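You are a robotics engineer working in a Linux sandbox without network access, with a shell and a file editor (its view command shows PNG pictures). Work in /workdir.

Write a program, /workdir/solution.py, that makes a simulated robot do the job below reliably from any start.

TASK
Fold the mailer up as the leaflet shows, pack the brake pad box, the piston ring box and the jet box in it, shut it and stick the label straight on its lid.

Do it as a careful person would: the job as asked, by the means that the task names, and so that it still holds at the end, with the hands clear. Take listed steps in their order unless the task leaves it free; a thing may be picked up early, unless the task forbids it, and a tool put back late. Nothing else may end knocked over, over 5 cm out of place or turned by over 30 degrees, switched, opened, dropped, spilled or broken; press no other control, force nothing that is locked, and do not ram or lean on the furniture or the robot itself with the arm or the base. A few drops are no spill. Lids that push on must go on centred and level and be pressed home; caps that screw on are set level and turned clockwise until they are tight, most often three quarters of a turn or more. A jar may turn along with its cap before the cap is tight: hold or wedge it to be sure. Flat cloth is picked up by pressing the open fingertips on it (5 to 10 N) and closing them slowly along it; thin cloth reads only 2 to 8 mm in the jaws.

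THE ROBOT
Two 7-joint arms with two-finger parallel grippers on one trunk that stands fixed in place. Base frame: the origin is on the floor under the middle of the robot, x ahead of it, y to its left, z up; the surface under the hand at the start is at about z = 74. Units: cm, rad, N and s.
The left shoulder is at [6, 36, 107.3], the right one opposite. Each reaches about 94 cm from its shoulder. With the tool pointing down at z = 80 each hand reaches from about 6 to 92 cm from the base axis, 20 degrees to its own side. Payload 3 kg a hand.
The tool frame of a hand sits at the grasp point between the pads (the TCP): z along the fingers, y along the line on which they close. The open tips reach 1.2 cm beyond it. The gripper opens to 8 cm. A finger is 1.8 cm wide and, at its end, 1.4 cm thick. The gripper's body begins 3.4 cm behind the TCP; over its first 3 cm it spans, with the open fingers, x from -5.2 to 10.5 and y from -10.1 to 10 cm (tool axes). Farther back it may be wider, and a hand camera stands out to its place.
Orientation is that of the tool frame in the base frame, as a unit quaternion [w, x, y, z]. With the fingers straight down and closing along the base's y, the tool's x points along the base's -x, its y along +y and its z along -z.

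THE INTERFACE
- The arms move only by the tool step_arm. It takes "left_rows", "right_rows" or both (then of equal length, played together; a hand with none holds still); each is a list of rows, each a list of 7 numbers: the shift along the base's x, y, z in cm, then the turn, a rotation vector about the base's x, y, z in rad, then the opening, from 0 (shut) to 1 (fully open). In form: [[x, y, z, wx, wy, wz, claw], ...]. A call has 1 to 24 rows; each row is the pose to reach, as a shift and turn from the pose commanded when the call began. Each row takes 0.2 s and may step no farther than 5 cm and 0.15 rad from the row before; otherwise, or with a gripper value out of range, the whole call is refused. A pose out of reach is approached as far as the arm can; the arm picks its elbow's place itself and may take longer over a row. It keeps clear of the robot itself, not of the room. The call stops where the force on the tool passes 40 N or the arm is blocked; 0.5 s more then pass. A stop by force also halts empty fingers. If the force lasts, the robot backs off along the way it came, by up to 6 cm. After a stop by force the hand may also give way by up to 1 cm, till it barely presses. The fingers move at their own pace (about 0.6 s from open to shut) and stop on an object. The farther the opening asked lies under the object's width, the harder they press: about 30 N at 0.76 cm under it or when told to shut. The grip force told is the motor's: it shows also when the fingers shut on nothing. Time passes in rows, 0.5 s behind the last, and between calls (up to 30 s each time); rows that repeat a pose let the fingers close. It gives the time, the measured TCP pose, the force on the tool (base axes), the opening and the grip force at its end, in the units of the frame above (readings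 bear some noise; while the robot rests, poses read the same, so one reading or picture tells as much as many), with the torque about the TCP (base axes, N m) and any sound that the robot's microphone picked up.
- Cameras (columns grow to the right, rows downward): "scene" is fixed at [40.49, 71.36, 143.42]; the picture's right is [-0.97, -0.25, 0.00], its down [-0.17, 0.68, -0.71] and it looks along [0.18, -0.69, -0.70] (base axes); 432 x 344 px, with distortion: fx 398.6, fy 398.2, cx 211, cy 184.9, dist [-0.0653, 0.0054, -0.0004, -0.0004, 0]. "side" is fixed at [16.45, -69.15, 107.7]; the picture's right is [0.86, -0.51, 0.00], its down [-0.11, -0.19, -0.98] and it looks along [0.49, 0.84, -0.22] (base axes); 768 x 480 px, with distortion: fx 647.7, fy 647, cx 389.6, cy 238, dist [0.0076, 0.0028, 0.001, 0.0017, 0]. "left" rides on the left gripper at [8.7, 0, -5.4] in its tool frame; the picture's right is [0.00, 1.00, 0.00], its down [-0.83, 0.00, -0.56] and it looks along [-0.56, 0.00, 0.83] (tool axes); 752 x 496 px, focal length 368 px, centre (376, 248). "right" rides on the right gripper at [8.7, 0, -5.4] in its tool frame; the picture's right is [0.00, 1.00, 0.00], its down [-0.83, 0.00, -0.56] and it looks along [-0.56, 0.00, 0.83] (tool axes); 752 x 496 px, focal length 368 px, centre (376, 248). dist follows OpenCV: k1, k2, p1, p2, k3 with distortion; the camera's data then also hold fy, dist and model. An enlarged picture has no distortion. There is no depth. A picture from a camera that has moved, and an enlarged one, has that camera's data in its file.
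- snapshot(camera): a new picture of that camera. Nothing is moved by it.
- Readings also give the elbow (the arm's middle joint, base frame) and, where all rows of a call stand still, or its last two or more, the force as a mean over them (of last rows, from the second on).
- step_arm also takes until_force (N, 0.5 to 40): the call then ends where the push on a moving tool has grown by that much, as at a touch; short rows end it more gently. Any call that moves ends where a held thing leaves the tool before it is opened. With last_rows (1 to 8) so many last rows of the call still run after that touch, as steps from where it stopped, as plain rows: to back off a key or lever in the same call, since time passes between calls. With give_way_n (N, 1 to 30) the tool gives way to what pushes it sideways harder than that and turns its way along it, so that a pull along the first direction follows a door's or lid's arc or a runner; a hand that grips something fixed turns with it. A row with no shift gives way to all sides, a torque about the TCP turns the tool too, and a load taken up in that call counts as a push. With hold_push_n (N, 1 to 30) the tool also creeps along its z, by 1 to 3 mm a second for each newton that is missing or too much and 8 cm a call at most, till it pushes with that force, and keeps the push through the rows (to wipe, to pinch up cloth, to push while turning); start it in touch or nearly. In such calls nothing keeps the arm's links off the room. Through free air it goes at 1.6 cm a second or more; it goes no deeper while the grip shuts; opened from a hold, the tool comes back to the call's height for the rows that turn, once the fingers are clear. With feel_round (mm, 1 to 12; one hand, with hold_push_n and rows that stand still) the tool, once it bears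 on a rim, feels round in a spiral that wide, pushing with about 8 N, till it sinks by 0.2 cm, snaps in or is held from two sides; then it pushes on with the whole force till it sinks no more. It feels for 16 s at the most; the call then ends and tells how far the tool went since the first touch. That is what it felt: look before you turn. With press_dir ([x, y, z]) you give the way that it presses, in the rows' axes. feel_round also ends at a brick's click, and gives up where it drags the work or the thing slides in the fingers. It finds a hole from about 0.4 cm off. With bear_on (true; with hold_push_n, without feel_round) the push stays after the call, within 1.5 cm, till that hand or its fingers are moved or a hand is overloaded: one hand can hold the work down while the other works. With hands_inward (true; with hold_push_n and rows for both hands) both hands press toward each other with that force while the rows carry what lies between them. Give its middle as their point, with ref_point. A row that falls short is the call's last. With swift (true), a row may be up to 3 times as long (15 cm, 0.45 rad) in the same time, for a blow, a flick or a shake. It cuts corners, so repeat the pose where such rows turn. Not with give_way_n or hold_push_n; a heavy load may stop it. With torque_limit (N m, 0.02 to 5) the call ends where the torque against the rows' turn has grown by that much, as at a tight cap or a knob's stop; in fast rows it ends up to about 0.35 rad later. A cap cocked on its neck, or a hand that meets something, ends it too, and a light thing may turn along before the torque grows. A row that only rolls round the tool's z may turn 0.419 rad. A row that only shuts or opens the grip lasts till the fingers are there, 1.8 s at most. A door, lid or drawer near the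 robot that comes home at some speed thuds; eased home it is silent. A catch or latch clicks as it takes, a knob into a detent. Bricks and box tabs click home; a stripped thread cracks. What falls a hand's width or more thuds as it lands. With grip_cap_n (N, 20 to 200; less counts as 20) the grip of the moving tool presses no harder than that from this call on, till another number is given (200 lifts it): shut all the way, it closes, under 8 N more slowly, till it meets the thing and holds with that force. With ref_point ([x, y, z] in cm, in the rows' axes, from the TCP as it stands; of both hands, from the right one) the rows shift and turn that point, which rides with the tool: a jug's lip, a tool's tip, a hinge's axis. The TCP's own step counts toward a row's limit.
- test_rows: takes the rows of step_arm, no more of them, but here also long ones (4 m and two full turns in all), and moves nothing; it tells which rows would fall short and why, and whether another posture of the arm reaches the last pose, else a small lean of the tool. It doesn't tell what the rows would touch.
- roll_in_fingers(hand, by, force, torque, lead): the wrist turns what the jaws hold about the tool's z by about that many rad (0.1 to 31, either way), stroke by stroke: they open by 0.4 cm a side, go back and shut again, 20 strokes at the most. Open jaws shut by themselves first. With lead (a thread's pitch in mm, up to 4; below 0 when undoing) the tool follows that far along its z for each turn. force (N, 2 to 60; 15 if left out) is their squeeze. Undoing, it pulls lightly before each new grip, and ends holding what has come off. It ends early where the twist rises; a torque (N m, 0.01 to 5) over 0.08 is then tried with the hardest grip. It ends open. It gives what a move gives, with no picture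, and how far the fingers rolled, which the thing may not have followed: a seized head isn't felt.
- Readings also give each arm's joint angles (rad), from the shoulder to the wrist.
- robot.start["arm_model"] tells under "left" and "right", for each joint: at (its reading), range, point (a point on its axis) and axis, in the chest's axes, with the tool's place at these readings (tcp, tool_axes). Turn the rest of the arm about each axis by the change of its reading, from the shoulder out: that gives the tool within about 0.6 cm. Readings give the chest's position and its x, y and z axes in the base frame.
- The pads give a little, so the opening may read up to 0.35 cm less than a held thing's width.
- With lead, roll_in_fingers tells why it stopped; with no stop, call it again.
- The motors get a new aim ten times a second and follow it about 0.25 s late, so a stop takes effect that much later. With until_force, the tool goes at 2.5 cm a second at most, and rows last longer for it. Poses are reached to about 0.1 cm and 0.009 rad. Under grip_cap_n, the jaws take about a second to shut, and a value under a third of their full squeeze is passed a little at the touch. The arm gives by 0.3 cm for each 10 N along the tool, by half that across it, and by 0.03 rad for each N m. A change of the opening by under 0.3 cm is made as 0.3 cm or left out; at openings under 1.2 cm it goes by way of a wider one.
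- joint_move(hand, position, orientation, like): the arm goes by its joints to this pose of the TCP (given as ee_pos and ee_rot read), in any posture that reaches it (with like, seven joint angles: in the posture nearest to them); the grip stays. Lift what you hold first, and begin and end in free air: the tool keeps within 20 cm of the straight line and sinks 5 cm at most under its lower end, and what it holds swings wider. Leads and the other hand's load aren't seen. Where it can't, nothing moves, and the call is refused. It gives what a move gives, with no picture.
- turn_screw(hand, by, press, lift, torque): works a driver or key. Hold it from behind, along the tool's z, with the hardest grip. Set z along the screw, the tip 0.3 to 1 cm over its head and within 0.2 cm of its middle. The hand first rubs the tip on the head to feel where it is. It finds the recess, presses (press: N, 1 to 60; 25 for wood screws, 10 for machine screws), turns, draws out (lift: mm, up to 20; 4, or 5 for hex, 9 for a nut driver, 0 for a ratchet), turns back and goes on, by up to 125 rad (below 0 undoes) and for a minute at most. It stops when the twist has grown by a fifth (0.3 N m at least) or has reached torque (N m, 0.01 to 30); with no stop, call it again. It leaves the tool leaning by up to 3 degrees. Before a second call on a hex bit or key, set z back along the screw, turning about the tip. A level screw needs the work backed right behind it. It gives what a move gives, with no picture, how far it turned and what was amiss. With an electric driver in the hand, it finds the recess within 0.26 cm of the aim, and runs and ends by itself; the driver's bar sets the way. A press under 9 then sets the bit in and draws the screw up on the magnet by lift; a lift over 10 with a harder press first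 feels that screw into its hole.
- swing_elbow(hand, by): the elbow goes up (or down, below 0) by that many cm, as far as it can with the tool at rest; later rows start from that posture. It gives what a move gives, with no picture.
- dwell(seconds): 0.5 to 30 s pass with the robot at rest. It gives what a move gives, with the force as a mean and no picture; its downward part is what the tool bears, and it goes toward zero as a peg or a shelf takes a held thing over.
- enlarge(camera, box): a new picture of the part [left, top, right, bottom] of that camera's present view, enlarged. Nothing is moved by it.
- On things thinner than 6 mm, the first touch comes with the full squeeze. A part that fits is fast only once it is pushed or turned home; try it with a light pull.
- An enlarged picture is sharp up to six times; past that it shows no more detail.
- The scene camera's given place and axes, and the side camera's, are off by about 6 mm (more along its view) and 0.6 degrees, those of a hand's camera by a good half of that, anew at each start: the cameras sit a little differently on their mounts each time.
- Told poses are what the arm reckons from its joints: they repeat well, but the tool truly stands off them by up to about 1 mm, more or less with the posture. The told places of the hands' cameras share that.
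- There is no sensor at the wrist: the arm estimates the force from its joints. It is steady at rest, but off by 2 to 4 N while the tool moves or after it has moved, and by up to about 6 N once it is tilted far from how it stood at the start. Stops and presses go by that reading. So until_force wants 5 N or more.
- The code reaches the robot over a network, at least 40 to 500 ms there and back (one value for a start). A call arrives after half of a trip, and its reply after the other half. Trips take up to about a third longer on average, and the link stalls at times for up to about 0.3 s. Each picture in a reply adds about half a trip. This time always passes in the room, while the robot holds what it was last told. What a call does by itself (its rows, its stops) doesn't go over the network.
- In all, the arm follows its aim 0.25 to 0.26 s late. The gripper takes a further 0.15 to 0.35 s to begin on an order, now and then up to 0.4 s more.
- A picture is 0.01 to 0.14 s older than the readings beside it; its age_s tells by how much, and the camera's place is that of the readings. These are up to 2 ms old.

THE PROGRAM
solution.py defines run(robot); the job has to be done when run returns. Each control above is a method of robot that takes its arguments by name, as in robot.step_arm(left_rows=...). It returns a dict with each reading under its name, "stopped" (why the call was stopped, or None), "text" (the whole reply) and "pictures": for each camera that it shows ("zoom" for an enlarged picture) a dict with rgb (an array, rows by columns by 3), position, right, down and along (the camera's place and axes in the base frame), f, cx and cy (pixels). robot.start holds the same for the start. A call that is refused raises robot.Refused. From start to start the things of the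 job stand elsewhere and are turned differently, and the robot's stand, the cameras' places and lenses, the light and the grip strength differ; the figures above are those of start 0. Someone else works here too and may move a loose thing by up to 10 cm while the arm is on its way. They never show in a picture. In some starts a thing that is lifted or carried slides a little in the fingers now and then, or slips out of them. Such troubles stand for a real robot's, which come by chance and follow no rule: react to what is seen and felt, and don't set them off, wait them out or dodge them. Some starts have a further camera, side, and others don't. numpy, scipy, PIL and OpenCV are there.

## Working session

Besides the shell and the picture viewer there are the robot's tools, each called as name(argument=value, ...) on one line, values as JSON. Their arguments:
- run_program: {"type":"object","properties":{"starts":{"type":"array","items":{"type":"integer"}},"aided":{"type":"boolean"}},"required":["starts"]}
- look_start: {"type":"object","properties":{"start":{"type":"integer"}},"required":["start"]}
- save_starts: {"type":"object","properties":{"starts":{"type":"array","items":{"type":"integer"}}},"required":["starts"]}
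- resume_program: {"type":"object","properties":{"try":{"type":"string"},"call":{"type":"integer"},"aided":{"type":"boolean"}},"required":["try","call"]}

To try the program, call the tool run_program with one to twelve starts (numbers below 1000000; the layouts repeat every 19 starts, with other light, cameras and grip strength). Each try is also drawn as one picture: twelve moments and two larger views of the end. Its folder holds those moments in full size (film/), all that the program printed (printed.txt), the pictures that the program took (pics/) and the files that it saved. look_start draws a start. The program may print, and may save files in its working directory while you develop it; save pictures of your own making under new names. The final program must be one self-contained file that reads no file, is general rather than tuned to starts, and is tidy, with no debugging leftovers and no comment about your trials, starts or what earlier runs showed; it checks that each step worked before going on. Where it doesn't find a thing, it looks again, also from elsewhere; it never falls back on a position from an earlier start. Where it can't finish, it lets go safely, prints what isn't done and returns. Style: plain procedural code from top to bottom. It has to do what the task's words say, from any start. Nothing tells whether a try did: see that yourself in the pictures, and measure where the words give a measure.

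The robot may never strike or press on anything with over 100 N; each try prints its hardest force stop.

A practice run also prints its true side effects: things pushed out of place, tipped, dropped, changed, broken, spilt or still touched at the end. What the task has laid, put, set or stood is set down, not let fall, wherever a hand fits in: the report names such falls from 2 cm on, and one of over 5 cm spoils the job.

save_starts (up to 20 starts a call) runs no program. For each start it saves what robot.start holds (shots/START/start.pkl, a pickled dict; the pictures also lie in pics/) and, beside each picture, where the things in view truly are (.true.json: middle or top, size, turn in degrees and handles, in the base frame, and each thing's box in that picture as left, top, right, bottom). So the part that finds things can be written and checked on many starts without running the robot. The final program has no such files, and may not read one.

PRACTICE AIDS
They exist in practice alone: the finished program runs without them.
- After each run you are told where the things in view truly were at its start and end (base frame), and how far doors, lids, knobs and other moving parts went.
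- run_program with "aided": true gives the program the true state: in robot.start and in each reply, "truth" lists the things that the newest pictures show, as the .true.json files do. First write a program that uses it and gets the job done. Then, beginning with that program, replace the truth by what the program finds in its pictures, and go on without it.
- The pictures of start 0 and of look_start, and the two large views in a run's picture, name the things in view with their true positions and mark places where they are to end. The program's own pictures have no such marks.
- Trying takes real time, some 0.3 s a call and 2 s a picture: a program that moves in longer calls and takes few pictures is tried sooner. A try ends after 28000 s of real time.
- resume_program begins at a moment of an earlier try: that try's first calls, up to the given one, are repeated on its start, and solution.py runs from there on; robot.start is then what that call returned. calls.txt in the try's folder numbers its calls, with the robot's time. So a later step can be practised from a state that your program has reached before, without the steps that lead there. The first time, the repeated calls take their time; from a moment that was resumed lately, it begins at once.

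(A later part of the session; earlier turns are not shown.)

```bash
cd /workdir && ls && wc -l src/*.py && cat build.py && cat src/a_geom.py src/c_motion.py
```

```text
build.py
chk.py
e1.py
geo.py
lay.pkl
lib0.py
mont.py
ortho.py
pics
runs
shots
solution.py
src
start0
summ.py
t_chk.py
t_lay.py
t_vis.py
v
vis0.py
  164 src/a_geom.py
  173 src/b_vision.py
   94 src/c_motion.py
  336 src/d_fold.py
   28 src/x_exp.py
   72 src/z_dev.py
  867 total
import sys,glob,pickle,base64,zlib
# usage: build.py "stage1;stage2" [try ck] [opts]
stages=sys.argv[1].split(';'); res=''; opts='{}'
rest=sys.argv[2:]
if rest and rest[-1].startswith('{'): opts=rest.pop()
if rest:
    raw=open(f'runs/{rest[0]}/ck_{rest[1]}.pkl','rb').read(); res=base64.b64encode(zlib.compress(raw)).decode(); print('resume',rest[0],'call',pickle.loads(raw)['n'])
src=''.join(open(f).read() for f in sorted(glob.glob('src/[a-x]_*.py')))+open('src/z_dev.py').read()
src+=f'\nSTAGES={stages!r}\nRESUME={res!r}\nOPTS={opts}\n'
compile(src,'solution.py','exec'); open('solution.py','w').write(src)
"""Fold a mailer from its flat blank, pack three boxes, shut it and label it."""
import cv2
import numpy as np
from scipy.signal import fftconvolve
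from scipy.spatial.transform import Rotation

LEFT, RIGHT = 1, -1
NAME = {LEFT: "left", RIGHT: "right"}
X, Y, Z = np.eye(3)
CARD = 0.3
TIP = 1.2
FINGER = 1.4


# ---------------------------------------------------------------- geometry

def vec(*values):
    return np.array(values, float)


def unit(v):
    return np.asarray(v, float) / np.linalg.norm(v)


def sin(degrees):
    return np.sin(np.radians(degrees))


def cos(degrees):
    return np.cos(np.radians(degrees))


def wrap(degrees, period=360):
    return (degrees + period / 2) % period - period / 2


def pose(place=(0, 0, 0), rotation=np.eye(3)):
    frame = np.eye(4)
    frame[:3, :3], frame[:3, 3] = rotation, place
    return frame


def shift(x, y, z):
    return pose((x, y, z))


def turn(axis, degrees, point=(0, 0, 0)):
    """A turn about the axis through a point."""
    rotation = cv2.Rodrigues(unit(axis) * np.radians(degrees))[0]
    return pose(point - rotation @ point, rotation)


def upright(x, y, z, yaw):
    return shift(x, y, z) @ turn(Z, yaw)


def yaw_of(frame):
    return np.degrees(np.arctan2(frame[1, 0], frame[0, 0]))


def inverse(frame):
    return pose(-frame[:3, :3].T @ frame[:3, 3], frame[:3, :3].T)


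def apply(frame, points):
    return np.asarray(points, float) @ frame[:3, :3].T + frame[:3, 3]


def tool(place, fingers, camera):
    """A hand pose from the way its fingers point and the side its camera is on."""
    z = unit(fingers)
    x = unit(camera - z * (z @ camera))
    return pose(place, np.stack([x, np.cross(z, x), z], 1))


def difference(a, b):
    """The shift and the rotation vector that lead from pose a to pose b."""
    return b[:3, 3] - a[:3, 3], Rotation.from_matrix(b[:3, :3] @ a[:3, :3].T).as_rotvec()


def attitude(frame):
    """A hand's swing from straight down and its roll from having the camera toward the robot."""
    axis = np.cross(-Z, frame[:3, 2])
    swing = axis / (np.linalg.norm(axis) + 1e-9) * np.arccos(np.clip(-frame[2, 2], -1, 1))
    camera = cv2.Rodrigues(swing)[0].T @ frame[:3, 0]
    return vec(*swing[:2], np.arctan2(camera[1], -camera[0]))


def between(a, b, share):
    """A pose on the way from one hand pose to another; the wrist never rolls through its dead zone."""
    x, y, roll = attitude(a) + share * (attitude(b) - attitude(a))
    rotation = cv2.Rodrigues(vec(x, y, 0))[0] @ tool(Z, -Z, vec(-np.cos(roll), np.sin(roll), 0))[:3, :3]
    return pose(a[:3, 3] + share * (b[:3, 3] - a[:3, 3]), rotation)


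# ---------------------------------------------------------------- the mailer
# Its frame lies on the table under the middle of the base: x runs toward the
# lid, y to the left. Each panel has a parent, a point on its crease, the way it
# leads off from that crease, and its cut edges on the flat blank.

HALF_DEPTH, HALF_WIDTH = 6.13, 9.85
WALL, WALL_TOP, INNER_WALL = 7.07, 0.69, 6.84
EAR_Y, WING_Y = 9.5, 8.67
LID_X, FLAP_X = 13.24, 25.23


def make_panels():
    panels = {"base": (None, None, None, [])}

    def add(name, parent, crease, way, *edges):
        panels[name] = (parent, vec(*crease, CARD / 2), vec(*way, 0), [np.array(e, float) for e in edges])

    add("front", "base", (-HALF_DEPTH, 0), (-1, 0), [(-13.2, 9.5), (-13.2, 1.1)], [(-13.2, -1.1), (-13.2, -9.5)])
    add("back", "base", (HALF_DEPTH, 0), (1, 0))
    add("lid", "back", (LID_X, 0), (1, 0))
    corner = [(FLAP_X, 8.2), (29.7, 8.2), (30.7, 7.93), (31.43, 7.2), (31.7, 6.2)]
    add("flap", "lid", (FLAP_X, 0), (1, 0), [(x, -y) for x, y in corner] + corner[::-1])
    ear = [(13.05, 9.5), (12.87, 12.6), (11.5, 15.2), (6.8, 15.2)]
    wing = [(24.6, WING_Y), (22.42, 14.83), (18.5, 14.83), (16.4, 13.3), (14.8, 11.8), (13.98, 10.5), (13.58, 9.2)]
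    for side in (LEFT, RIGHT):
        def line(points, end=1):
            return [(end * x, side * y) for x, y in points][::side * end]

        add(("front ear", side), "front", (0, side * EAR_Y), (0, side), line(ear, -1))
        add(("back ear", side), "back", (0, side * EAR_Y), (0, side), line(ear))
        add(("wing", side), "lid", (0, side * WING_Y), (0, side), line(wing))
        outer = [(6.28, 15.2), (6.28, 16.92)]
        add(("outer", side), "base", (0, side * HALF_WIDTH), (0, side), line(outer), line(outer, -1))
        add(("top", side), ("outer", side), (0, side * 16.92), (0, side))
        add(("inner", side), ("top", side), (0, side * 17.61), (0, side),
            line([(5.9, 17.61), (5.6, 24.45), (4.6, 24.45)]), line([(1.9, 24.45), (-1.9, 24.45)]),
            line([(5.9, 17.61), (5.6, 24.45), (4.6, 24.45)], -1))
    return panels


PANELS = make_panels()


def panel_pose(name, folds):
    """Where a panel lies when the creases stand at the given angles."""
    parent, crease, way, _ = PANELS[name]
    if parent is None:
        return np.eye(4)
    above = panel_pose(parent, folds)
    return above @ turn(np.cross(way, Z), folds[name], crease) if folds.get(name) else above


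def edge_points(lines, height, spacing=0.5):
    """Points along lines that run anticlockwise round a shape, and their directions."""
    points, ways = [], []
    for line in lines:
        for a, b in zip(line[:-1], line[1:]):
            length = np.linalg.norm(b - a)
            count = max(1, int(length / spacing))
            points += [(*(a + (b - a) * (i + 0.5) / count), height) for i in range(count)]
            ways += [(*((b - a) / length), 0)] * count
    return np.array(points), np.array(ways)


BLANK_OUTLINE = edge_points([line for panel in PANELS.values() for line in panel[3]], CARD)


def side_outline(*sides):
    return edge_points([line for part in ("outer", "inner") for side in sides for line in PANELS[part, side][3]], CARD)


# ---------------------------------------------------------------- moving

class Failed(Exception):
    """A step could not be finished."""


state = {}
aim, jaws = {}, {}


def measured(hand):
    w, x, y, z = state["reply"][NAME[hand] + "_ee_rot"]
    return pose(state["reply"][NAME[hand] + "_ee_pos"], Rotation.from_quat([x, y, z, w]).as_matrix())


def opening(hand):
    return state["reply"][NAME[hand] + "_opening"]


def force(hand):
    return np.array(state["reply"][NAME[hand] + "_contact_force"], float)


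def begin(robot):
    state.update(robot=robot, reply=robot.dwell(seconds=0.5), sounds="")
    for hand in (LEFT, RIGHT):
        aim[hand], jaws[hand] = measured(hand), min(8.0, opening(hand))


def wait(seconds):
    state["reply"] = state["robot"].dwell(seconds=seconds)


def plan_rows(ways, step, spin):
    """Cut the hands' ways, lists of poses or of (pose, jaw width), into equally many short rows."""
    stops = {}
    for hand, way in ways.items():
        stops[hand] = [(aim[hand], jaws[hand])]
        for stop in way if isinstance(way, list) else [way]:
            target, width = stop if isinstance(stop, tuple) else (stop, stops[hand][-1][1])
            stops[hand].append((stops[hand][-1][0] if target is None else target, width))
    longest = max(map(len, stops.values()))
    rows = {hand: [] for hand in ways}
    for i in range(1, longest):
        legs = {hand: (way[min(i, len(way)) - 1], way[min(i, len(way) - 1)]) for hand, way in stops.items()}
        sizes = [4 * np.linalg.norm(difference(between(a[0], b[0], k / 4), between(a[0], b[0], (k + 1) / 4)), axis=1)
                 / (step, spin) for a, b in legs.values() for k in range(4)]
        count = max(1, int(np.ceil(np.max(sizes) - 1e-6)))
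        for hand, (a, b) in legs.items():
            rows[hand] += [(between(a[0], b[0], (k + 1) / count), b[1]) for k in range(count)]
    return rows


def relative_rows(hand, rows):
    return [[*map(float, np.concatenate(difference(aim[hand], target))), float(np.clip(width / 8, 0, 1))]
            for target, width in rows]


def move(ways, step=4.0, spin=0.13, **options):
    """Move one hand or both along their ways. False where something stopped them or they fell short."""
    rows = plan_rows(ways, step, spin)
    total = len(next(iter(rows.values())))
    batch = min(24, int(2.6 / spin))
    for first in range(0, total, batch):
        part = {hand: rows[hand][first:first + batch] for hand in rows}
        reply = state["reply"] = state["robot"].step_arm(
            **{NAME[hand] + "_rows": relative_rows(hand, part[hand]) for hand in part}, **options)
        state["sounds"] += reply["text"]
        arrived = not reply["stopped"]
        for hand in part:
            aim[hand], jaws[hand] = part[hand][-1]
            off, askew = np.linalg.norm(difference(aim[hand], measured(hand)), axis=1)
            short = (off > 1.0 or askew > 0.1) and "hold_push_n" not in options
            if reply["stopped"] or short or "hold_push_n" in options:
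                aim[hand] = measured(hand)
            arrived = arrived and not short
        if not arrived:
            return False
    return True


def go(ways, **options):
    if not move(ways, **options):
        raise Failed("a hand could not go its way")


def set_jaws(hand, width, **options):
    move({hand: [(None, width)] * 2}, **options)


def look(hand):
    return make_view(hand, state["robot"].snapshot(camera=NAME[hand])["pictures"][NAME[hand]])
```

```bash
cd /workdir && cat src/d_fold.py src/z_dev.py src/x_exp.py
```

```text
# ---------------------------------------------------------------- finding the blank

job = {}


def survey():
    """Look over the table from three pairs of places, find the blank and calibrate the cameras on it."""
    level = 74.0
    views = []
    for place, fingers, camera in (((50, 21, 44), (sin(20), 0, -cos(20)), (-1, 0, 0)),
                                   ((44, 17, 32), -Z, Y), ((55, 19, 34), -Z, (1, 0.4, 0))):
        go({hand: (tool(vec(*place) * (1, hand, 1) + level * Z, vec(*fingers), vec(*camera) * (1, hand, 1)), 8)
            for hand in (LEFT, RIGHT)})
        views += [look(LEFT), look(RIGHT)]
    frame, _ = search_blank(views[2:], level)
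    job["box"], share = calibrate(views, frame)
    job["edge"], _ = find_table_edge(views, job["box"])
    job["survey"] = views
    go({hand: tool((44, 24 * hand, level + 30), -Z, hand * Y) for hand in (LEFT, RIGHT)})


def in_box(frame):
    return job["box"] @ frame


def leave(hand, way):
    """Draw a hand off what it pressed on, and take up its measured place again."""
    go({hand: shift(*way) @ aim[hand]})
    aim[hand] = measured(hand)


def press_down(hand, target, depth):
    """Come down on a place until the fingers touch, then go on by depth."""
    go({hand: shift(0, 0, 0.9) @ target})
    aim[hand] = measured(hand)
    if move({hand: shift(0, 0, -0.6) @ target}, step=0.15, until_force=5):
        raise Failed("the fingers touched nothing")
    go({hand: shift(0, 0, -depth) @ aim[hand]})


def overhang(point):
    return -apply(inverse(job["edge"]) @ job["box"], point)[0]


def view_pose(hand):
    return in_box(tool((0, 17 * hand, 27), -Z, hand * Y))


def drag_to_edge():
    """Pull the blank forward until its front wall stands out over the table's edge; the hand stays on it."""
    first = job["first"] = LEFT if yaw_of(inverse(job["edge"]) @ job["box"]) > 0 else RIGHT
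    pin = -first
    spot = tool((0.8, 12.0 * pin, CARD + 1.4), (-sin(28), 0, -cos(28)), -X)
    go({pin: [shift(0, 0, 22) @ in_box(spot), shift(0, 0, 4) @ in_box(spot)], first: view_pose(first)})
    press_down(pin, in_box(spot), 0.55)
    for _ in range(7):
        job["box"], share = fit_flat([look(first)], job["box"], BLANK_OUTLINE)
        missing = 2.8 - overhang((-13.2, 7.5 * first, 0))
        note("drag", pic=False, missing=missing, share=share)
        if missing < 0.3:
            return
        way = -min(missing, 4) * job["edge"][:3, 0]
        go({pin: shift(*(1.2 * way)) @ aim[pin]}, step=0.6)
        job["box"] = shift(*(0.9 * way)) @ job["box"]
    raise Failed("the blank did not slide to the table's edge")


def front_grip(hand, depth=3.0, gap=0.0, tilt=0.0):
    """The hand on the flat front wall, in the blank's frame; tilt lifts it off that plane about the wall's edge."""
    edge = vec(-13.2, 7.2 * hand, CARD / 2)
    grip = turn(Z, -10 * hand, edge) @ tool(edge + (depth - TIP) * X + gap * Z, X, hand * Y)
    return turn(Y, tilt, edge) @ grip


def take_front_wall():
    hand = job["first"]

    def fork(angle, depth, width):
        frame = panel_pose("front", {"front": angle}) @ front_grip(hand, depth, width / 2 - CARD / 2, 60 - angle)
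        return in_box(frame), width

    under = fork(0, 1.9, 8)[0]
    before = shift(*(-1.8 * job["box"][:3, 0])) @ under
    go({hand: [shift(0, 0, 16) @ before, shift(0, 0, 4) @ before]})
    go({hand: [before, shift(0, 0, -0.3) @ under]}, step=1.0)
    note("under")
    go({hand: [fork(a, 1.9 + max(0, a - 25) / 20, 8) for a in range(0, 46, 5)]}, step=1.0)
    note("forked")
    go({hand: [fork(45, 2.9, w) for w in (7, 6, 5, 4, 3, 2, 2)] + [fork(a, 3.0, 2) for a in (50, 55, 60)]}, step=1.0)
    go({hand: [(in_box(panel_pose("front", {"front": 60}) @ front_grip(hand)), 1.3)] * 2})
    set_jaws(hand, 0)
    note("pinched")
    go({hand: [in_box(panel_pose("front", {"front": a}) @ front_grip(hand)) for a in range(65, 91, 5)]})
    note("up")


def flipped(hand, angle, lean):
    """The hand on the front wall while the base stands on the back crease at this angle."""
    hinge = vec(HALF_DEPTH, 0, CARD / 2 + 0.15 * min(1, angle / 30))
    return in_box(turn(Y, angle, hinge) @ panel_pose("front", {"front": lean - angle}) @ front_grip(hand))


def crease_back_wall():
    hand = job["first"]
    pin = -hand
    leave(pin, (2, 0, 9))
    go({pin: (in_box(tool((6, 22 * pin, 22), -Z, -X)), 0)})
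    inside = max(4.0, 37 - job["edge"][0, 3]) - HALF_DEPTH
    local = inverse(job["edge"]) @ job["box"]
    pulled = job["box"] @ shift((inside - local[0, 3]) / local[0, 0], 0, 0)
    go({hand: flipped(hand, 10, 90)})
    for job["box"] in (pulled, pulled @ turn(Z, -yaw_of(local))):
        go({hand: flipped(hand, 10, 90)}, step=1.5, spin=0.06)
    spot = in_box(tool((28.3, 5.5 * pin, CARD + TIP + 0.2), (-sin(15), 0, -cos(15)), -X))
    go({pin: [in_box(tool((22, 13 * pin, 14), -Z, -X)), shift(0, 0, 4) @ spot]})
    press_down(pin, spot, 0.55)
    go({hand: [flipped(hand, a, 90 + a / 14) for a in range(16, 137, 8)]})
    note("flipped")
    wait(20)
    go({hand: [flipped(hand, a, 90 + a / 14) for a in range(130, 79, -10)]})
    leave(pin, (0, 0, 2))
    go({pin: [in_box(tool((25, 12 * pin, 8), -Z, -X)), in_box(tool((10, 32 * pin, 25), -Z, -X))]})
    go({hand: [flipped(hand, a, 90 + a / 14) for a in range(72, 7, -8)]})
    job["box"] = job["edge"] @ shift(HALF_DEPTH + 1.2, apply(inverse(job["edge"]), job["box"][:3, 3])[1], 0)
    go({hand: [flipped(hand, 8, 90), flipped(hand, 0, 90)]}, step=1.5)
    go({hand: [in_box(panel_pose("front", {"front": a}) @ front_grip(hand)) for a in (80, 70, 60, 52)]})
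    set_jaws(hand, 3)
    go({hand: aim[hand] @ shift(0, 0, -6)})
    go({h: (view_pose(h), 8) for h in (LEFT, RIGHT)})
    job["box"], share = fit_flat([look(LEFT), look(RIGHT)], job["box"], side_outline(LEFT, RIGHT))
    note("down", share=share)


def pin_side_wall(hand):
    spot = in_box(tool((0.7, 19.6 * hand, CARD + TIP), -Z, hand * Y))
    go({hand: [(shift(0, 0, 14) @ spot, 7), shift(0, 0, 3) @ spot]})
    press_down(hand, spot, 0.85)


def front_push(hand, angle):
    """The hand, shut, behind the front wall at this angle."""
    tip = apply(panel_pose("front", {"front": angle}), (-HALF_DEPTH - 5.3, -2 * hand, 0))
    return in_box(tool(tip, (sin(30), 0, -cos(30)), hand * Y) @ shift(0, -hand * FINGER, -TIP))


def set_front_wall(hand):
    before = shift(*(-3 * job["box"][:3, 0])) @ front_push(hand, 32)
    go({hand: [(shift(0, 0, 14) @ before, 0), before]})
    go({hand: [front_push(hand, a) for a in range(32, 141, 6)]}, step=1.0)
    note("stop", pic=False)
    wait(30)
    go({hand: [front_push(hand, a) for a in range(135, 59, -5)]}, step=1.0)
    leave(hand, (0, 0, 6))
    note("set", pic=False)


def ear_fork(hand, angle):
    """The hand astride the front ear from above, with the ear at this angle."""
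    crease = vec(-HALF_DEPTH - 0.2, EAR_Y * hand, 0)
    return in_box(turn(Z, -hand * angle, crease) @ tool(crease + (0, 4.0 * hand, 3.3 + TIP), -Z, -hand * Y))


def front_ear_way(hand):
    """Poses and jaw widths that lead one finger round the front ear's crease while the other backs the wall."""
    way = []
    for angle in range(30, 161, 10):
        x = -HALF_DEPTH + 3.8 * sin(angle) - 0.15 * cos(angle) - 2.0 * np.clip((100 - angle) / 50, 0, 1)
        y = EAR_Y + 3.8 * cos(angle) + 0.15 * sin(angle) + 0.9
        backing = -HALF_DEPTH - 0.15 - 1.3 * np.clip((150 - angle) / 30, 0, 1)
        width = max(3.0 if angle < 130 else 1.3, x - backing)
        way.append((tool((x - width / 2, y * hand, 3.3 + TIP), -Z, hand * Y), width))
    return way + [(tool((-HALF_DEPTH + 0.15, 6.8 * hand, 3.3 + TIP), -Z, hand * Y), 1.3)]


def fold_front_ear(hand):
    astride = shift(*(-0.7 * job["box"][:3, 0])) @ ear_fork(hand, 0)
    go({hand: [(shift(0, 0, 9) @ astride, 5), astride]})
    go({hand: [(ear_fork(hand, 0), 1.0)] * 3})
    go({hand: [ear_fork(hand, a) for a in range(10, 141, 10)]})
    wait(3)
    go({hand: [ear_fork(hand, a) for a in range(130, 79, -10)]})
    go({hand: shift(0, 0, 5.5) @ aim[hand]})
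    way = [(in_box(p), width) for p, width in front_ear_way(hand)]
    go({hand: [(shift(0, 0, 5.5) @ way[0][0], way[0][1]), way[0]]})
    go({hand: way[:8]}, step=0.6)
    go({hand: way[8:]}, step=0.3)
    set_jaws(hand, 0)
    note("ear squeezed", pic=False)
    wait(2)
    go({hand: way[-1:-10:-1]}, step=0.4)
    go({hand: shift(*(2 * hand * job["box"][:3, 1])) @ aim[hand]})
    leave(hand, (0, 0, 9))
    note("ear set")


def from_side(hand, x, y, pitch=24):
    """A hand that comes in from its side as low as it can, with the middle between its fingertips over this place."""
    height = CARD + 0.45 + 5.17 * cos(pitch) - 5.7 * sin(pitch)
    return tool((x, y * hand, height), (0, -hand * cos(pitch), -sin(pitch)), Z) @ shift(0, 0, -TIP)


def back_ear_way(hand):
    way = [(from_side(hand, x, y, 36), width) for x, y, width in ((6.3, 16.4, 7), (6.3, 14.2, 7), (4.3, 14.2, 7), (4.0, 14.2, 6))]
    for angle in range(0, 126, 5):
        width = max(0.0, 5.2 - angle / 14)
        x = HALF_DEPTH - 4.2 * sin(angle) + 0.15 * cos(angle) - FINGER * np.clip((angle - 75) / 40, 0, 1)
        y = EAR_Y + 4.2 * cos(angle) + 0.15 * sin(angle) + 0.5
        way.append((from_side(hand, x - width / 2, y, np.interp(angle, (45, 100), (36, 24))), width))
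    return way


def back_hold(hand):
    return from_side(hand, HALF_DEPTH - 0.15, 7.4)


def back_squeeze_way(hand):
    wide, middle = 5.5, 6.6
    astride = from_side(hand, middle, 7.4)
    return [(in_box(from_side(hand, middle, 15.5)), wide), (in_box(astride), wide)] + [
        (in_box(between(astride, back_hold(hand), k / 8)), wide + (1.3 - wide) * k / 8) for k in range(1, 9)]


def fold_back_ear(hand):
    way = [(in_box(p), width) for p, width in back_ear_way(hand)]
    above = shift(*(4 * hand * job["box"][:3, 1] + 14 * Z)) @ way[0][0]
    go({hand: [(in_box(tool((-2, 24 * hand, 18), -Z, hand * Y)), 7), above, shift(0, 0, 3) @ way[0][0]]})
    go({hand: way[:2]}, step=1.0)
    go({hand: way[2:]}, step=0.6)
    note("pushed", pic=False)
    wait(3)
    way = back_squeeze_way(hand)
    go({hand: [in_box(from_side(hand, 2, 11)), in_box(from_side(hand, 2, 15.5))] + way[:1] * 3}, step=1.0)
    go({hand: way[1:]}, step=0.6)
    set_jaws(hand, 0)
    note("squeezed")


def release_back_wall(hand):
    way = back_squeeze_way(hand)[::-1]
    go({hand: way}, step=0.8)
    go({hand: shift(*(4 * hand * job["box"][:3, 1] + 14 * Z)) @ aim[hand]})
    aim[hand] = measured(hand)
    note("released")


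def fold_ears():
    pin_side_wall(LEFT)
    set_front_wall(RIGHT)
    fold_front_ear(RIGHT)
    fold_back_ear(RIGHT)
    release_back_wall(RIGHT)
    go({RIGHT: in_box(tool((-2, -24, 18), -Z, -Y))})
    pin_side_wall(RIGHT)
    leave(LEFT, (0, 0, 14))
    fold_front_ear(LEFT)
    fold_back_ear(LEFT)
    leave(RIGHT, (0, 0, 14))


def side_point(hand, outer, roll, along, inner):
    """A point on the outside of a side wall, measured from its top, with the outer wall and the roll at these angles."""
    first = np.interp(roll, (0, 100, 180), (0, 68, 90))
    folds = {("outer", hand): outer, ("top", hand): first, ("inner", hand): roll - first}
    if inner:
        return apply(panel_pose(("inner", hand), folds), (0, (17.61 + along) * hand, 0))
    return apply(panel_pose(("outer", hand), folds), (0, (16.92 - along) * hand, 0))


def leaning(hand, lean, tip, width, inner=False):
    """A hand that leans out to its side with its jaws across the side wall.

    tip is the end of the outer finger's pad, or with inner the far edge of the inner fingertip.
    """
    across = width / 2 + FINGER if inner else -width / 2
    return in_box(tool(tip - 0.3 * X, (0, -hand * sin(lean), -cos(lean)), -X) @ shift(0, hand * across, -TIP)), width


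def raise_side_wall(hand):
    """Tip the box with the other hand, get a finger under the side wall, stand it up and begin the roll."""
    go({hand: (view_pose(hand), 8)})
    job["box"], share = fit_flat([look(hand)], job["box"], side_outline(hand))
    note("fit", pic=False, share=share)
    level = aim[-hand]
    tipped = in_box(turn(X, 6 * hand, vec(0, -14.7 * hand, 0))) @ inverse(job["box"]) @ level
    under = leaning(hand, 45, vec(0, 22.9 * hand, 1.7), 8)[0]
    outside = shift(*(2.5 * hand * job["box"][:3, 1])) @ under
    go({hand: [shift(0, 0, 14) @ outside, shift(0, 0, 3) @ outside]})
    go({-hand: tipped}, spin=0.03)
    go({hand: [outside, under]}, step=0.8)
    way = []
    for outer in range(12, 91, 6):
        sunk = np.interp(outer, (12, 40, 90), (2.0, 2.8, 3.3))
        edge = side_point(hand, outer, outer / 9, 6.84, True)
        slant = min(45, 90 - outer * 10 / 9)
        way.append(leaning(hand, 45, edge - sunk * vec(0, hand * sin(slant), cos(slant)), 8))
    go({hand: way[:1], -hand: level}, step=0.5, spin=0.03)
    go({hand: way[1:]}, step=0.8)
    bend = [leaning(hand, 45, side_point(hand, 90, roll, 3.3, True), 8) for roll in range(15, 41, 5)]
    go({hand: bend}, step=0.4)
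    note("bent")
    wait(8)
    go({hand: bend[::-1] + way[:4:-1]})
    clear = aim[hand] @ shift(0, 0, -5)
    go({hand: [clear] + [(clear @ shift(0, 4 * hand, 0), 0)] * 4})
    note("rest")


def roll_pose(hand, roll):
    """The hand with one fingertip on the outer wall and one on the inner."""
    low = side_point(hand, 90, roll, np.interp(roll, (60, 100, 170), (1.2, 2.8, 3.5)), False)
    high = side_point(hand, 90, roll, np.interp(roll, (60, 100, 170), (2.2, 3.0, 3.5)), True)
    span = high - low
    return leaning(hand, np.degrees(np.arctan2(span[2], -hand * span[1])), low, np.linalg.norm(span))


def roll_side_wall(hand):
    def push(outer, roll, width):
        return leaning(hand, 45, side_point(hand, outer, roll, 3.5, True), width, inner=True)

    go({hand: push(32, 20, 0)})
    go({hand: [push(outer, 20, 0) for outer in range(35, 91, 5)] + [push(90, roll, 0) for roll in (26, 32, 38)]}, step=0.6)
    note("pushed")
    go({hand: [push(90, 38, width) for width in (1.5, 1.5, 2, 2.5, 3, 3.5, 4, 4.5, 4.5, 4.5)]})
    note("opened")
    way = [roll_pose(hand, roll) for roll in range(60, 171, 5)]
    go({hand: way[:9]}, step=0.4, spin=0.05)
    note("100")
    go({hand: way[9:15]}, step=0.4, spin=0.05)
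    note("130")
    go({hand: way[15:]}, step=0.4, spin=0.05)
    note("170")
    go({hand: (in_box(tool((-0.3, 9.5 * hand, 3.5 + TIP), -Z, -X)), 1.6)})
    set_jaws(hand, 0)
    note("locked")


# ---------------------------------------------------------------- dev only
import pickle, base64, zlib, traceback
np.set_printoptions(precision=1, suppress=True, linewidth=200)
DEV = {"n": 0, "ims": [], "cams": {}}
ABBR = {"front wall": "F", "back wall": "B", "lid": "lid", "tuck flap": "flap"}
for _s in ("left", "right"):
    for _k, _v in (("front ear", "fe"), ("back ear", "be"), ("outer wall", "o"), ("wall top", "t"), ("inner wall", "i"), ("lid wing", "w")):
        ABBR[_s + " " + _k] = _s[0].upper() + _v


class Counter:
    def __init__(self, robot): self.r = robot; self.Refused = robot.Refused; self.start = robot.start
    def __getattr__(self, name):
        def call(**kw):
            out = getattr(self.r, name)(**kw); DEV["n"] += 1
            if name == "step_arm":
                lines = [l for l in out["text"].split("\n") if l and not l.startswith(("clock", "left_", "right_", "chest", "left joints", "right joints", "truth"))]
                t = " ".join(lines)
                if (out["stopped"] and "until_force" not in kw) or any(w in t for w in ("short", "sound", "heard", "click", "thud")):
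                    print("  #%d" % DEV["n"], (out["stopped"] or "")[:100], t[:260])
            return out
        return call


def note(tag, pic=True, at=(0, 0, 7), r=22, **kw):
    if not DEV.get("notes", True): return
    robot = state["robot"]; name = DEV.get("cam", "side")
    c = DEV["cams"].get(name) or DEV["cams"]["scene"]; name = name if name in DEV["cams"] else "scene"
    p = apply(job["box"], at) - c["position"]; z = p @ c["along"]
    u = vec(c["cx"] + c["f"] * (p @ c["right"]) / z, c["cy"] + c["f"] * (p @ c["down"]) / z); s = r * c["f"] / z
    H, W = c["size"]; b = [max(0, u[0] - s), max(0, u[1] - s * .68), min(W, u[0] + s), min(H, u[1] + s * .68)]
    o = robot.enlarge(camera=name, box=[int(x) for x in b]); tr = o.get("truth", []); DEV["truth"] = {t["name"]: t for t in tr}
    txt = " ".join("%s=%.0f" % (ABBR.get(t["name"][7:], t["name"]), t["now"]) for t in sorted(tr, key=lambda t: t["name"]) if abs(t.get("now", 0)) > 1.5)
    m = DEV["truth"].get("mailer")
    if m: txt += " M=%s" % np.array([*apply(inverse(job["box"]), m["centre"]), wrap(m["yaw"] + 90 - yaw_of(job["box"]), 180), m["tilt"]])
    print("[%d] %s: %s | L%s %.2f R%s %.2f" % (DEV["n"], tag, txt, np.round(force(LEFT)).astype(int), opening(LEFT), np.round(force(RIGHT)).astype(int), opening(RIGHT)),
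          *["%s=%s" % (k, np.round(v, 2)) for k, v in kw.items()])
    save_ck(str(DEV["n"]))
    if pic:
        im = cv2.resize(np.ascontiguousarray(o["pictures"]["zoom"]["rgb"][:, :, ::-1]), (440, 300), interpolation=cv2.INTER_AREA)
        cv2.putText(im, "%d %s" % (DEV["n"], tag), (4, 16), 0, 0.55, (0, 255, 255), 1, cv2.LINE_AA)
        DEV["ims"].append(im); k = (len(DEV["ims"]) - 1) // 9; I = DEV["ims"][k * 9:]; I = I + [I[0] * 0] * (-len(I) % 3)
        cv2.imwrite("m%d.jpg" % k, np.vstack([np.hstack(I[i:i + 3]) for i in range(0, len(I), 3)]))


def run(robot):
    if RESUME:
        ck = pickle.loads(zlib.decompress(base64.b64decode(RESUME)))
        DEV.update(n=ck["n"], cams=ck["cams"]); begin(Counter(robot))
        job.update(ck["job"]); mount.update(ck["mount"]); aim.update(ck["aim"]); jaws.update(ck["jaws"])
    else:
        for k in ("side", "scene"):
            p = robot.start["pictures"].get(k)
            if p: DEV["cams"][k] = {**{q: np.array(p[q], float) for q in ("position", "right", "down", "along", "f", "cx", "cy")}, "size": p["rgb"].shape[:2]}
        begin(Counter(robot))
    DEV.update(OPTS)
    for name in STAGES:
        try: eval(name if "(" in name else name + "()")
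        except Failed as e:
            print("FAILED in", name, e, [f.lineno for f in traceback.extract_tb(e.__traceback__)][2:]); DEV["notes"] = True; note("failed"); return
        save_ck("".join(ch for ch in name if ch.isalnum() or ch in "_-"))


def save_ck(name):
    pickle.dump(dict(n=DEV["n"], cams=DEV["cams"], job={k: v for k, v in job.items() if k != "survey"}, mount=mount, aim=aim, jaws=jaws), open("ck_%s.pkl" % name, "wb"))


def arms(tag=""):
    r = state["reply"]
    print(tag, *["%s j%s e%s f%s" % (n[0], np.round(r[n + "_joint angles"], 2).tolist(), np.round(r[n + "_elbow"]).astype(int), np.round(r[n + "_contact_force"]).astype(int)) for n in ("left", "right")])


def palm(hand):
    set_jaws(hand, 1.4)
    note("loose", pic=False)
    for f in (8, 12):
        aim[hand] = measured(hand)
        move({hand: shift(0, 0, -1.5) @ aim[hand]}, step=0.1, until_force=f)
        note("palm", z=(inverse(job["box"]) @ measured(hand))[2, 3])
    go({hand: shift(0, 0, -0.7) @ aim[hand]}, step=0.1)
    note("palm", z=(inverse(job["box"]) @ measured(hand))[2, 3])
    set_jaws(hand, 0)
    note("shut")
    go({hand: [(shift(0, 0, 0.7) @ aim[hand], 1.5), (None, 3), (None, 3)]})
    go({hand: shift(0, 0, 12) @ aim[hand]})
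    note("off")


def overfold(hand):
    for a in range(143, 171, 5):
        ok = move({hand: front_push(hand, a)}, step=0.2)
        note("push %d" % a, pic=False)
        if not ok or np.linalg.norm(force(hand)) > 25: break
    wait(20)
    note("held")
    go({hand: [front_push(hand, a) for a in range(a, 59, -5)]}, step=1.0)
    leave(hand, (0, 0, 6))
    note("set")
```

```bash
cd /workdir && cat src/b_vision.py; cat chk.py
```

```text
# ---------------------------------------------------------------- pictures

FINGER_ROW = 0.68
MOUNT_ERROR = vec(0.3, 0.3, 0.3, 0.006, 0.006, 0.006)
mount = {LEFT: np.zeros(6), RIGHT: np.zeros(6)}


def make_view(hand, picture):
    axes = np.stack([picture["right"], picture["down"], picture["along"]], 1).astype(float)
    rgb = np.asarray(picture["rgb"], np.float32)
    return {"hand": hand, "told": pose(picture["position"], axes), "f": picture["f"],
            "centre": vec(picture["cx"], picture["cy"]) - 0.5, "rgb": rgb,
            "light": cv2.GaussianBlur(rgb @ np.float32([0.5, 0.4, 0.1]), (0, 0), 0.8) + 12}


def camera_pose(view, correction=None):
    correction = mount[view["hand"]] if correction is None else correction
    return view["told"] @ pose(correction[:3], cv2.Rodrigues(correction[3:])[0])


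def project(view, points, correction=None):
    local = apply(inverse(camera_pose(view, correction)), points)
    return view["centre"] + view["f"] * local[..., :2] / np.maximum(local[..., 2:], 1e-3)


def in_sight(view, pixels, margin=3):
    """Which pixels lie in the picture and above the hand's own fingers."""
    rows, columns = view["light"].shape
    return ((pixels[..., 0] > margin) & (pixels[..., 0] < columns - 1 - margin)
            & (pixels[..., 1] > margin) & (pixels[..., 1] < rows * FINGER_ROW))


def sample(image, pixels):
    pixels = np.asarray(pixels, np.float32)
    return cv2.remap(image, pixels[..., 0], pixels[..., 1], cv2.INTER_LINEAR, borderMode=cv2.BORDER_REPLICATE)


def plan_view(view, layer, frame, xs, ys):
    """The picture laid out on a plane, rows along its x, and the part that was in sight."""
    grid = np.stack([*np.meshgrid(xs, ys, indexing="ij"), np.zeros((len(xs), len(ys)))], -1)
    pixels = project(view, apply(frame, grid))
    return sample(view[layer], pixels), in_sight(view, pixels)


def find_steps(view, pixels, normals, reach, either_way):
    """For each point, the way along its normal to the clearest step down in light, and that step."""
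    offsets = np.arange(-reach - 1, reach + 1.01, 0.5)
    profile = sample(view["light"], pixels[:, None] + offsets[:, None] * normals[:, None])
    drop = (profile[:, :-4] - profile[:, 4:]) / profile.mean(1, keepdims=True)
    drop = np.where(either_way[:, None], np.abs(drop), drop)
    offsets = offsets[2:-2]
    best = (drop * (1 - 0.5 * (offsets / reach) ** 2)).argmax(1).clip(1, len(offsets) - 2)
    low, peak, high = (drop[np.arange(len(best)), best + k] for k in (-1, 0, 1))
    fine = (0.5 * (low - high) / np.minimum(low - 2 * peak + high, -1e-6)).clip(-1, 1)
    return offsets[best] + 0.5 * fine, peak


def fit_edges(views, model, guess, spread, reaches=(12, 8, 5, 3, 2), step=0.12):
    """Fit numbers to the edges in pictures.

    model(numbers, view) gives pixels on the edges, pixels a little farther along them, and which
    of them may be darker inside than outside. Returns the numbers and the share of edges found.
    """
    guess, spread = np.array(guess, float), np.array(spread, float)
    numbers, share = guess.copy(), 0.0
    for reach in reaches:
        slopes, misses, weights = [], [], []
        for view in views:
            pixels, ahead, either_way = model(numbers, view)
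            keep = in_sight(view, pixels, reach)
            if not keep.any():
                continue
            along = (ahead - pixels)[keep]
            normals = along[:, ::-1] * (-1, 1) / (np.linalg.norm(along, axis=1, keepdims=True) + 1e-9)
            miss, drop = find_steps(view, pixels[keep], normals, reach, either_way[keep])
            nudged = [model(numbers + 0.01 * nudge, view)[0] - pixels for nudge in np.diag(spread)]
            slopes.append(np.stack([100 * (n[keep] * normals).sum(1) for n in nudged], 1))
            misses.append(miss)
            weights.append(np.clip(drop / step, 0, 1) ** 2)
        if not slopes:
            return numbers, 0.0
        slope, miss, weight = np.vstack(slopes), np.concatenate(misses), np.concatenate(weights)
        change, rest = np.zeros(len(guess)), miss
        for scale in (reach, reach / 2, reach / 3, reach / 4):
            trust = 0.5 * weight / (1 + (rest / scale) ** 2) ** 2
            change = np.linalg.solve(slope.T @ (slope * trust[:, None]) + np.eye(len(guess)),
                                     slope.T @ (trust * miss) - (numbers - guess) / spread)
            rest = miss - slope @ change
        numbers = numbers + change * spread
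        share = float(np.mean((np.abs(rest) < 1.2) & (weight > 0.5)))
    return numbers, share


def outline_pixels(view, frame, outline, correction=None):
    """An outline of card as the camera sees it: where a cut edge faces the camera, the middle of it."""
    points, ways = outline
    eye = apply(inverse(frame), view["told"][:3, 3])
    facing = (np.cross(ways, Z) * (eye - points)).sum(1) > 0
    points = points - np.outer(facing, Z) * CARD / 2
    return (project(view, apply(frame, points), correction), project(view, apply(frame, points + 0.1 * ways), correction),
            np.zeros(len(points), bool))


def search_blank(views, height):
    """Slide and turn the blank's outline over the pictures; the best place and its score."""
    cell = 0.4
    xs, ys = np.arange(0, 110, cell), np.arange(-60, 60, cell)
    slope, count = np.zeros((2, len(xs), len(ys))), np.full((len(xs), len(ys)), 1e-6)
    for view in views:
        light, seen = plan_view(view, "light", shift(0, 0, height + CARD), xs, ys)
        gradient = np.array(np.gradient(cv2.GaussianBlur(np.log(light), (0, 0), 1.5)))
        slope += seen * gradient / (np.hypot(*gradient) + 0.04)
        count += seen
    slope /= count
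    points, ways = BLANK_OUTLINE
    best, radius = (-1.0, None), 90
    for yaw in np.arange(-44, 45, 2.0):
        cells = np.round(apply(turn(Z, yaw), points)[:, :2] / cell).astype(int)
        inward = apply(turn(Z, yaw + 90), ways)
        score = 0
        for axis in (0, 1):
            kernel = np.zeros((2 * radius + 1, 2 * radius + 1))
            np.add.at(kernel, (radius - cells[:, 0], radius - cells[:, 1]), inward[:, axis] / len(points))
            score = score + fftconvolve(slope[axis], kernel, "same")
        i, j = np.unravel_index(score.argmax(), score.shape)
        if score[i, j] > best[0]:
            best = (score[i, j], upright(xs[i], ys[j], height, yaw))
    return best[1], best[0]


def fit_flat(views, frame, outline):
    """Fit the mailer's place on the table to the outline of parts that lie flat."""
    def model(n, view):
        return outline_pixels(view, frame @ upright(n[0], n[1], 0, n[2]), outline)

    n, share = fit_edges(views, model, (0, 0, 0), (3, 3, 6), (16, 12, 8, 5, 3, 2))
    return frame @ upright(n[0], n[1], 0, n[2]), share


def calibrate(views, frame):
    """Fit the blank together with the way the two hand cameras really sit."""
    def model(n, view):
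        correction = n[4:10] if view["hand"] == LEFT else n[10:]
        return outline_pixels(view, frame @ upright(*n[:4]), BLANK_OUTLINE, correction)

    n, share = fit_edges(views, model, np.zeros(16), [2, 2, 0.1, 4, *MOUNT_ERROR, *MOUNT_ERROR], (14, 10, 6, 4, 3, 2))
    mount[LEFT], mount[RIGHT] = n[4:10], n[10:]
    return frame @ upright(*n[:4]), share


def find_table_edge(views, frame):
    """The table's front edge as a frame on it, x pointing over the table: wood is browner than the floor."""
    xs, ys = np.arange(10, frame[0, 3] + 2, 0.1), frame[1, 3] + np.arange(-34, 34, 0.5)
    rise, count = np.zeros((len(xs) - 8, len(ys))), np.full((len(xs) - 8, len(ys)), 1e-6)
    grid = np.stack([*np.meshgrid(xs, ys, indexing="ij"), np.zeros((len(xs), len(ys)))], -1)
    local = apply(inverse(frame), grid)
    bare = (np.abs(local[..., 1]) > 16) & (local[..., 0] < -7) | (np.abs(local[..., 1]) > 25.5) | (local[..., 0] < -14)
    for view in views:
        rgb, seen = plan_view(view, "rgb", shift(0, 0, frame[2, 3]), xs, ys)
        brown = cv2.GaussianBlur(np.log((rgb[..., 0] + 8) / (rgb[..., 2] + 8)), (0, 0), 1.5)
        valid = (seen & bare)[8:] & (seen & bare)[:-8]
        rise += valid * np.clip(brown[8:] - brown[:-8], -0.4, 0.4)
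        count += valid
    rise /= count
    best = (-1.0, None)
    for yaw in np.arange(-20, 20.1, 0.5):
        rows = np.arange(len(rise))[:, None] - np.round((ys - frame[1, 3]) * np.tan(np.radians(yaw)) / 0.1).astype(int)
        score = (rise[rows.clip(0, len(rise) - 1), np.arange(len(ys))]).mean(1)
        if score.max() > best[0]:
            best = (score.max(), upright(xs[score.argmax() + 4], frame[1, 3], frame[2, 3], yaw))
    return best[1], best[0]
# offline clearance checker (dev only)
import sys
exec(open('src/a_geom.py').read())
np.set_printoptions(precision=1,suppress=True,linewidth=170)
POLY={'base':[(-6.13,-9.85),(6.13,-9.85),(6.13,9.85),(-6.13,9.85)],'front':[(-13.2,-9.5),(-6.13,-9.5),(-6.13,9.5),(-13.2,9.5)],
'back':[(13.24,-9.5),(6.13,-9.5),(6.13,9.5),(13.24,9.5)],'lid':[(13.24,-8.67),(25.23,-8.67),(25.23,8.67),(13.24,8.67)],
'flap':[(25.23,-8.2),(30.3,-8.2),(31.7,-6.8),(31.7,6.8),(30.3,8.2),(25.23,8.2)]}
for s in (1,-1):
    e=[(13.03,9.5),(12.83,12.6),(11.43,15.15),(6.4,15.15),(6.4,9.5)]
    POLY['front ear',s]=[(-x,s*y) for x,y in e]; POLY['back ear',s]=[(x,s*y) for x,y in e]
    POLY['wing',s]=[(x,s*y) for x,y in [(24.6,8.67),(22.5,14.8),(18.5,14.8),(16.4,13.3),(14.8,11.8),(13.9,10.5),(13.5,8.67)]]
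    POLY['outer',s]=[(-6.28,s*9.85),(6.28,s*9.85),(6.28,s*16.92),(-6.28,s*16.92)]
    POLY['top',s]=[(-5.9,s*17.61),(5.9,s*17.61),(5.9,s*16.92),(-5.9,s*16.92)]
    POLY['inner',s]=[(-5.9,s*17.61),(5.9,s*17.61),(5.6,s*24.35),(-5.6,s*24.35)]
def fill(P):
    P=np.array(P,np.float32); g=np.stack(np.meshgrid(np.arange(P[:,0].min(),P[:,0].max(),.4),np.arange(P[:,1].min(),P[:,1].max(),.4)),-1).reshape(-1,2)
    g=[p for p in g if cv2.pointPolygonTest(P,tuple(map(float,p)),False)>0]
    e=[a+(b-a)*t for a,b in zip(P,np.roll(P,-1,0)) for t in np.linspace(0,1,int(np.linalg.norm(b-a)/.25)+2)]
    q=np.array(g+e); return np.c_[q,np.full(len(q),.15)]
PTS={k:fill(v) for k,v in POLY.items()}
def boxes(g):
    B={'body':[(-2.1,2.1,-10.1,10.1,-5,-3.4),(-2.7,2.7,-10.1,10.1,-7,-5),(-3.2,3.2,-10.1,10.1,-10,-7)],'cam':[(7,10.5,-2.2,2.2,-7.4,-3.6),(3,8,-1.2,1.2,-9.5,-6)],'bbox':[(-5.2,-2,-1.7,1.7,-8.5,-4.5)],
       'wrist':[(-4.6,4.6,-4.6,4.6,-17,-10),(-6,6,-6,6,-28,-17)]}
    B['f+']=[(-.9,.9,g/2,g/2+1.4,-1.2,1.2),(-1,1,g/2+.2,g/2+2.4,-3.4,-1.2)]; B['f-']=[(a,b,-d,-c,e,f) for a,b,c,d,e,f in B['f+']]
    return B
def bdist(P,b):
    b=np.array(b).reshape(3,2); q=np.abs(P-b.mean(1))-(b[:,1]-b[:,0])/2
    return (np.linalg.norm(np.maximum(q,0),axis=1)+np.minimum(q.max(1),0)).min()
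def bpts(b,n=1.0):
    ax=[np.linspace(b[2*i],b[2*i+1],int((b[2*i+1]-b[2*i])/n)+2) for i in range(3)]
    return np.stack(np.meshgrid(*ax),-1).reshape(-1,3)
def short(k): return k if isinstance(k,str) else ('L' if k[1]>0 else 'R')+k[0].replace(' ','')
def check(H,g,folds,M=np.eye(4),other=None,lim=0.8,table=-99):
    out={}; Hi=inverse(H)
    for part,bs in boxes(g).items():
        for k,P in PTS.items():
            Q=apply(Hi@M@panel_pose(k,folds),P); d=min(bdist(Q,b) for b in bs)-.15
            if d<lim: out[part+'/'+short(k)]=d
        W=apply(H,np.vstack([bpts(b) for b in bs])); W=W[W[:,0]>table]
        if len(W) and W[:,2].min()<lim+.5: out[part+'/table']=W[:,2].min()
    if other is not None:
        W=apply(Hi@other[0],np.vstack([bpts(b) for bs in boxes(other[1]).values() for b in bs]))
        out['hands']=min(bdist(W,b) for bs in boxes(g).values() for b in bs)
    return ' '.join('%s=%.1f'%kv for kv in out.items())
```

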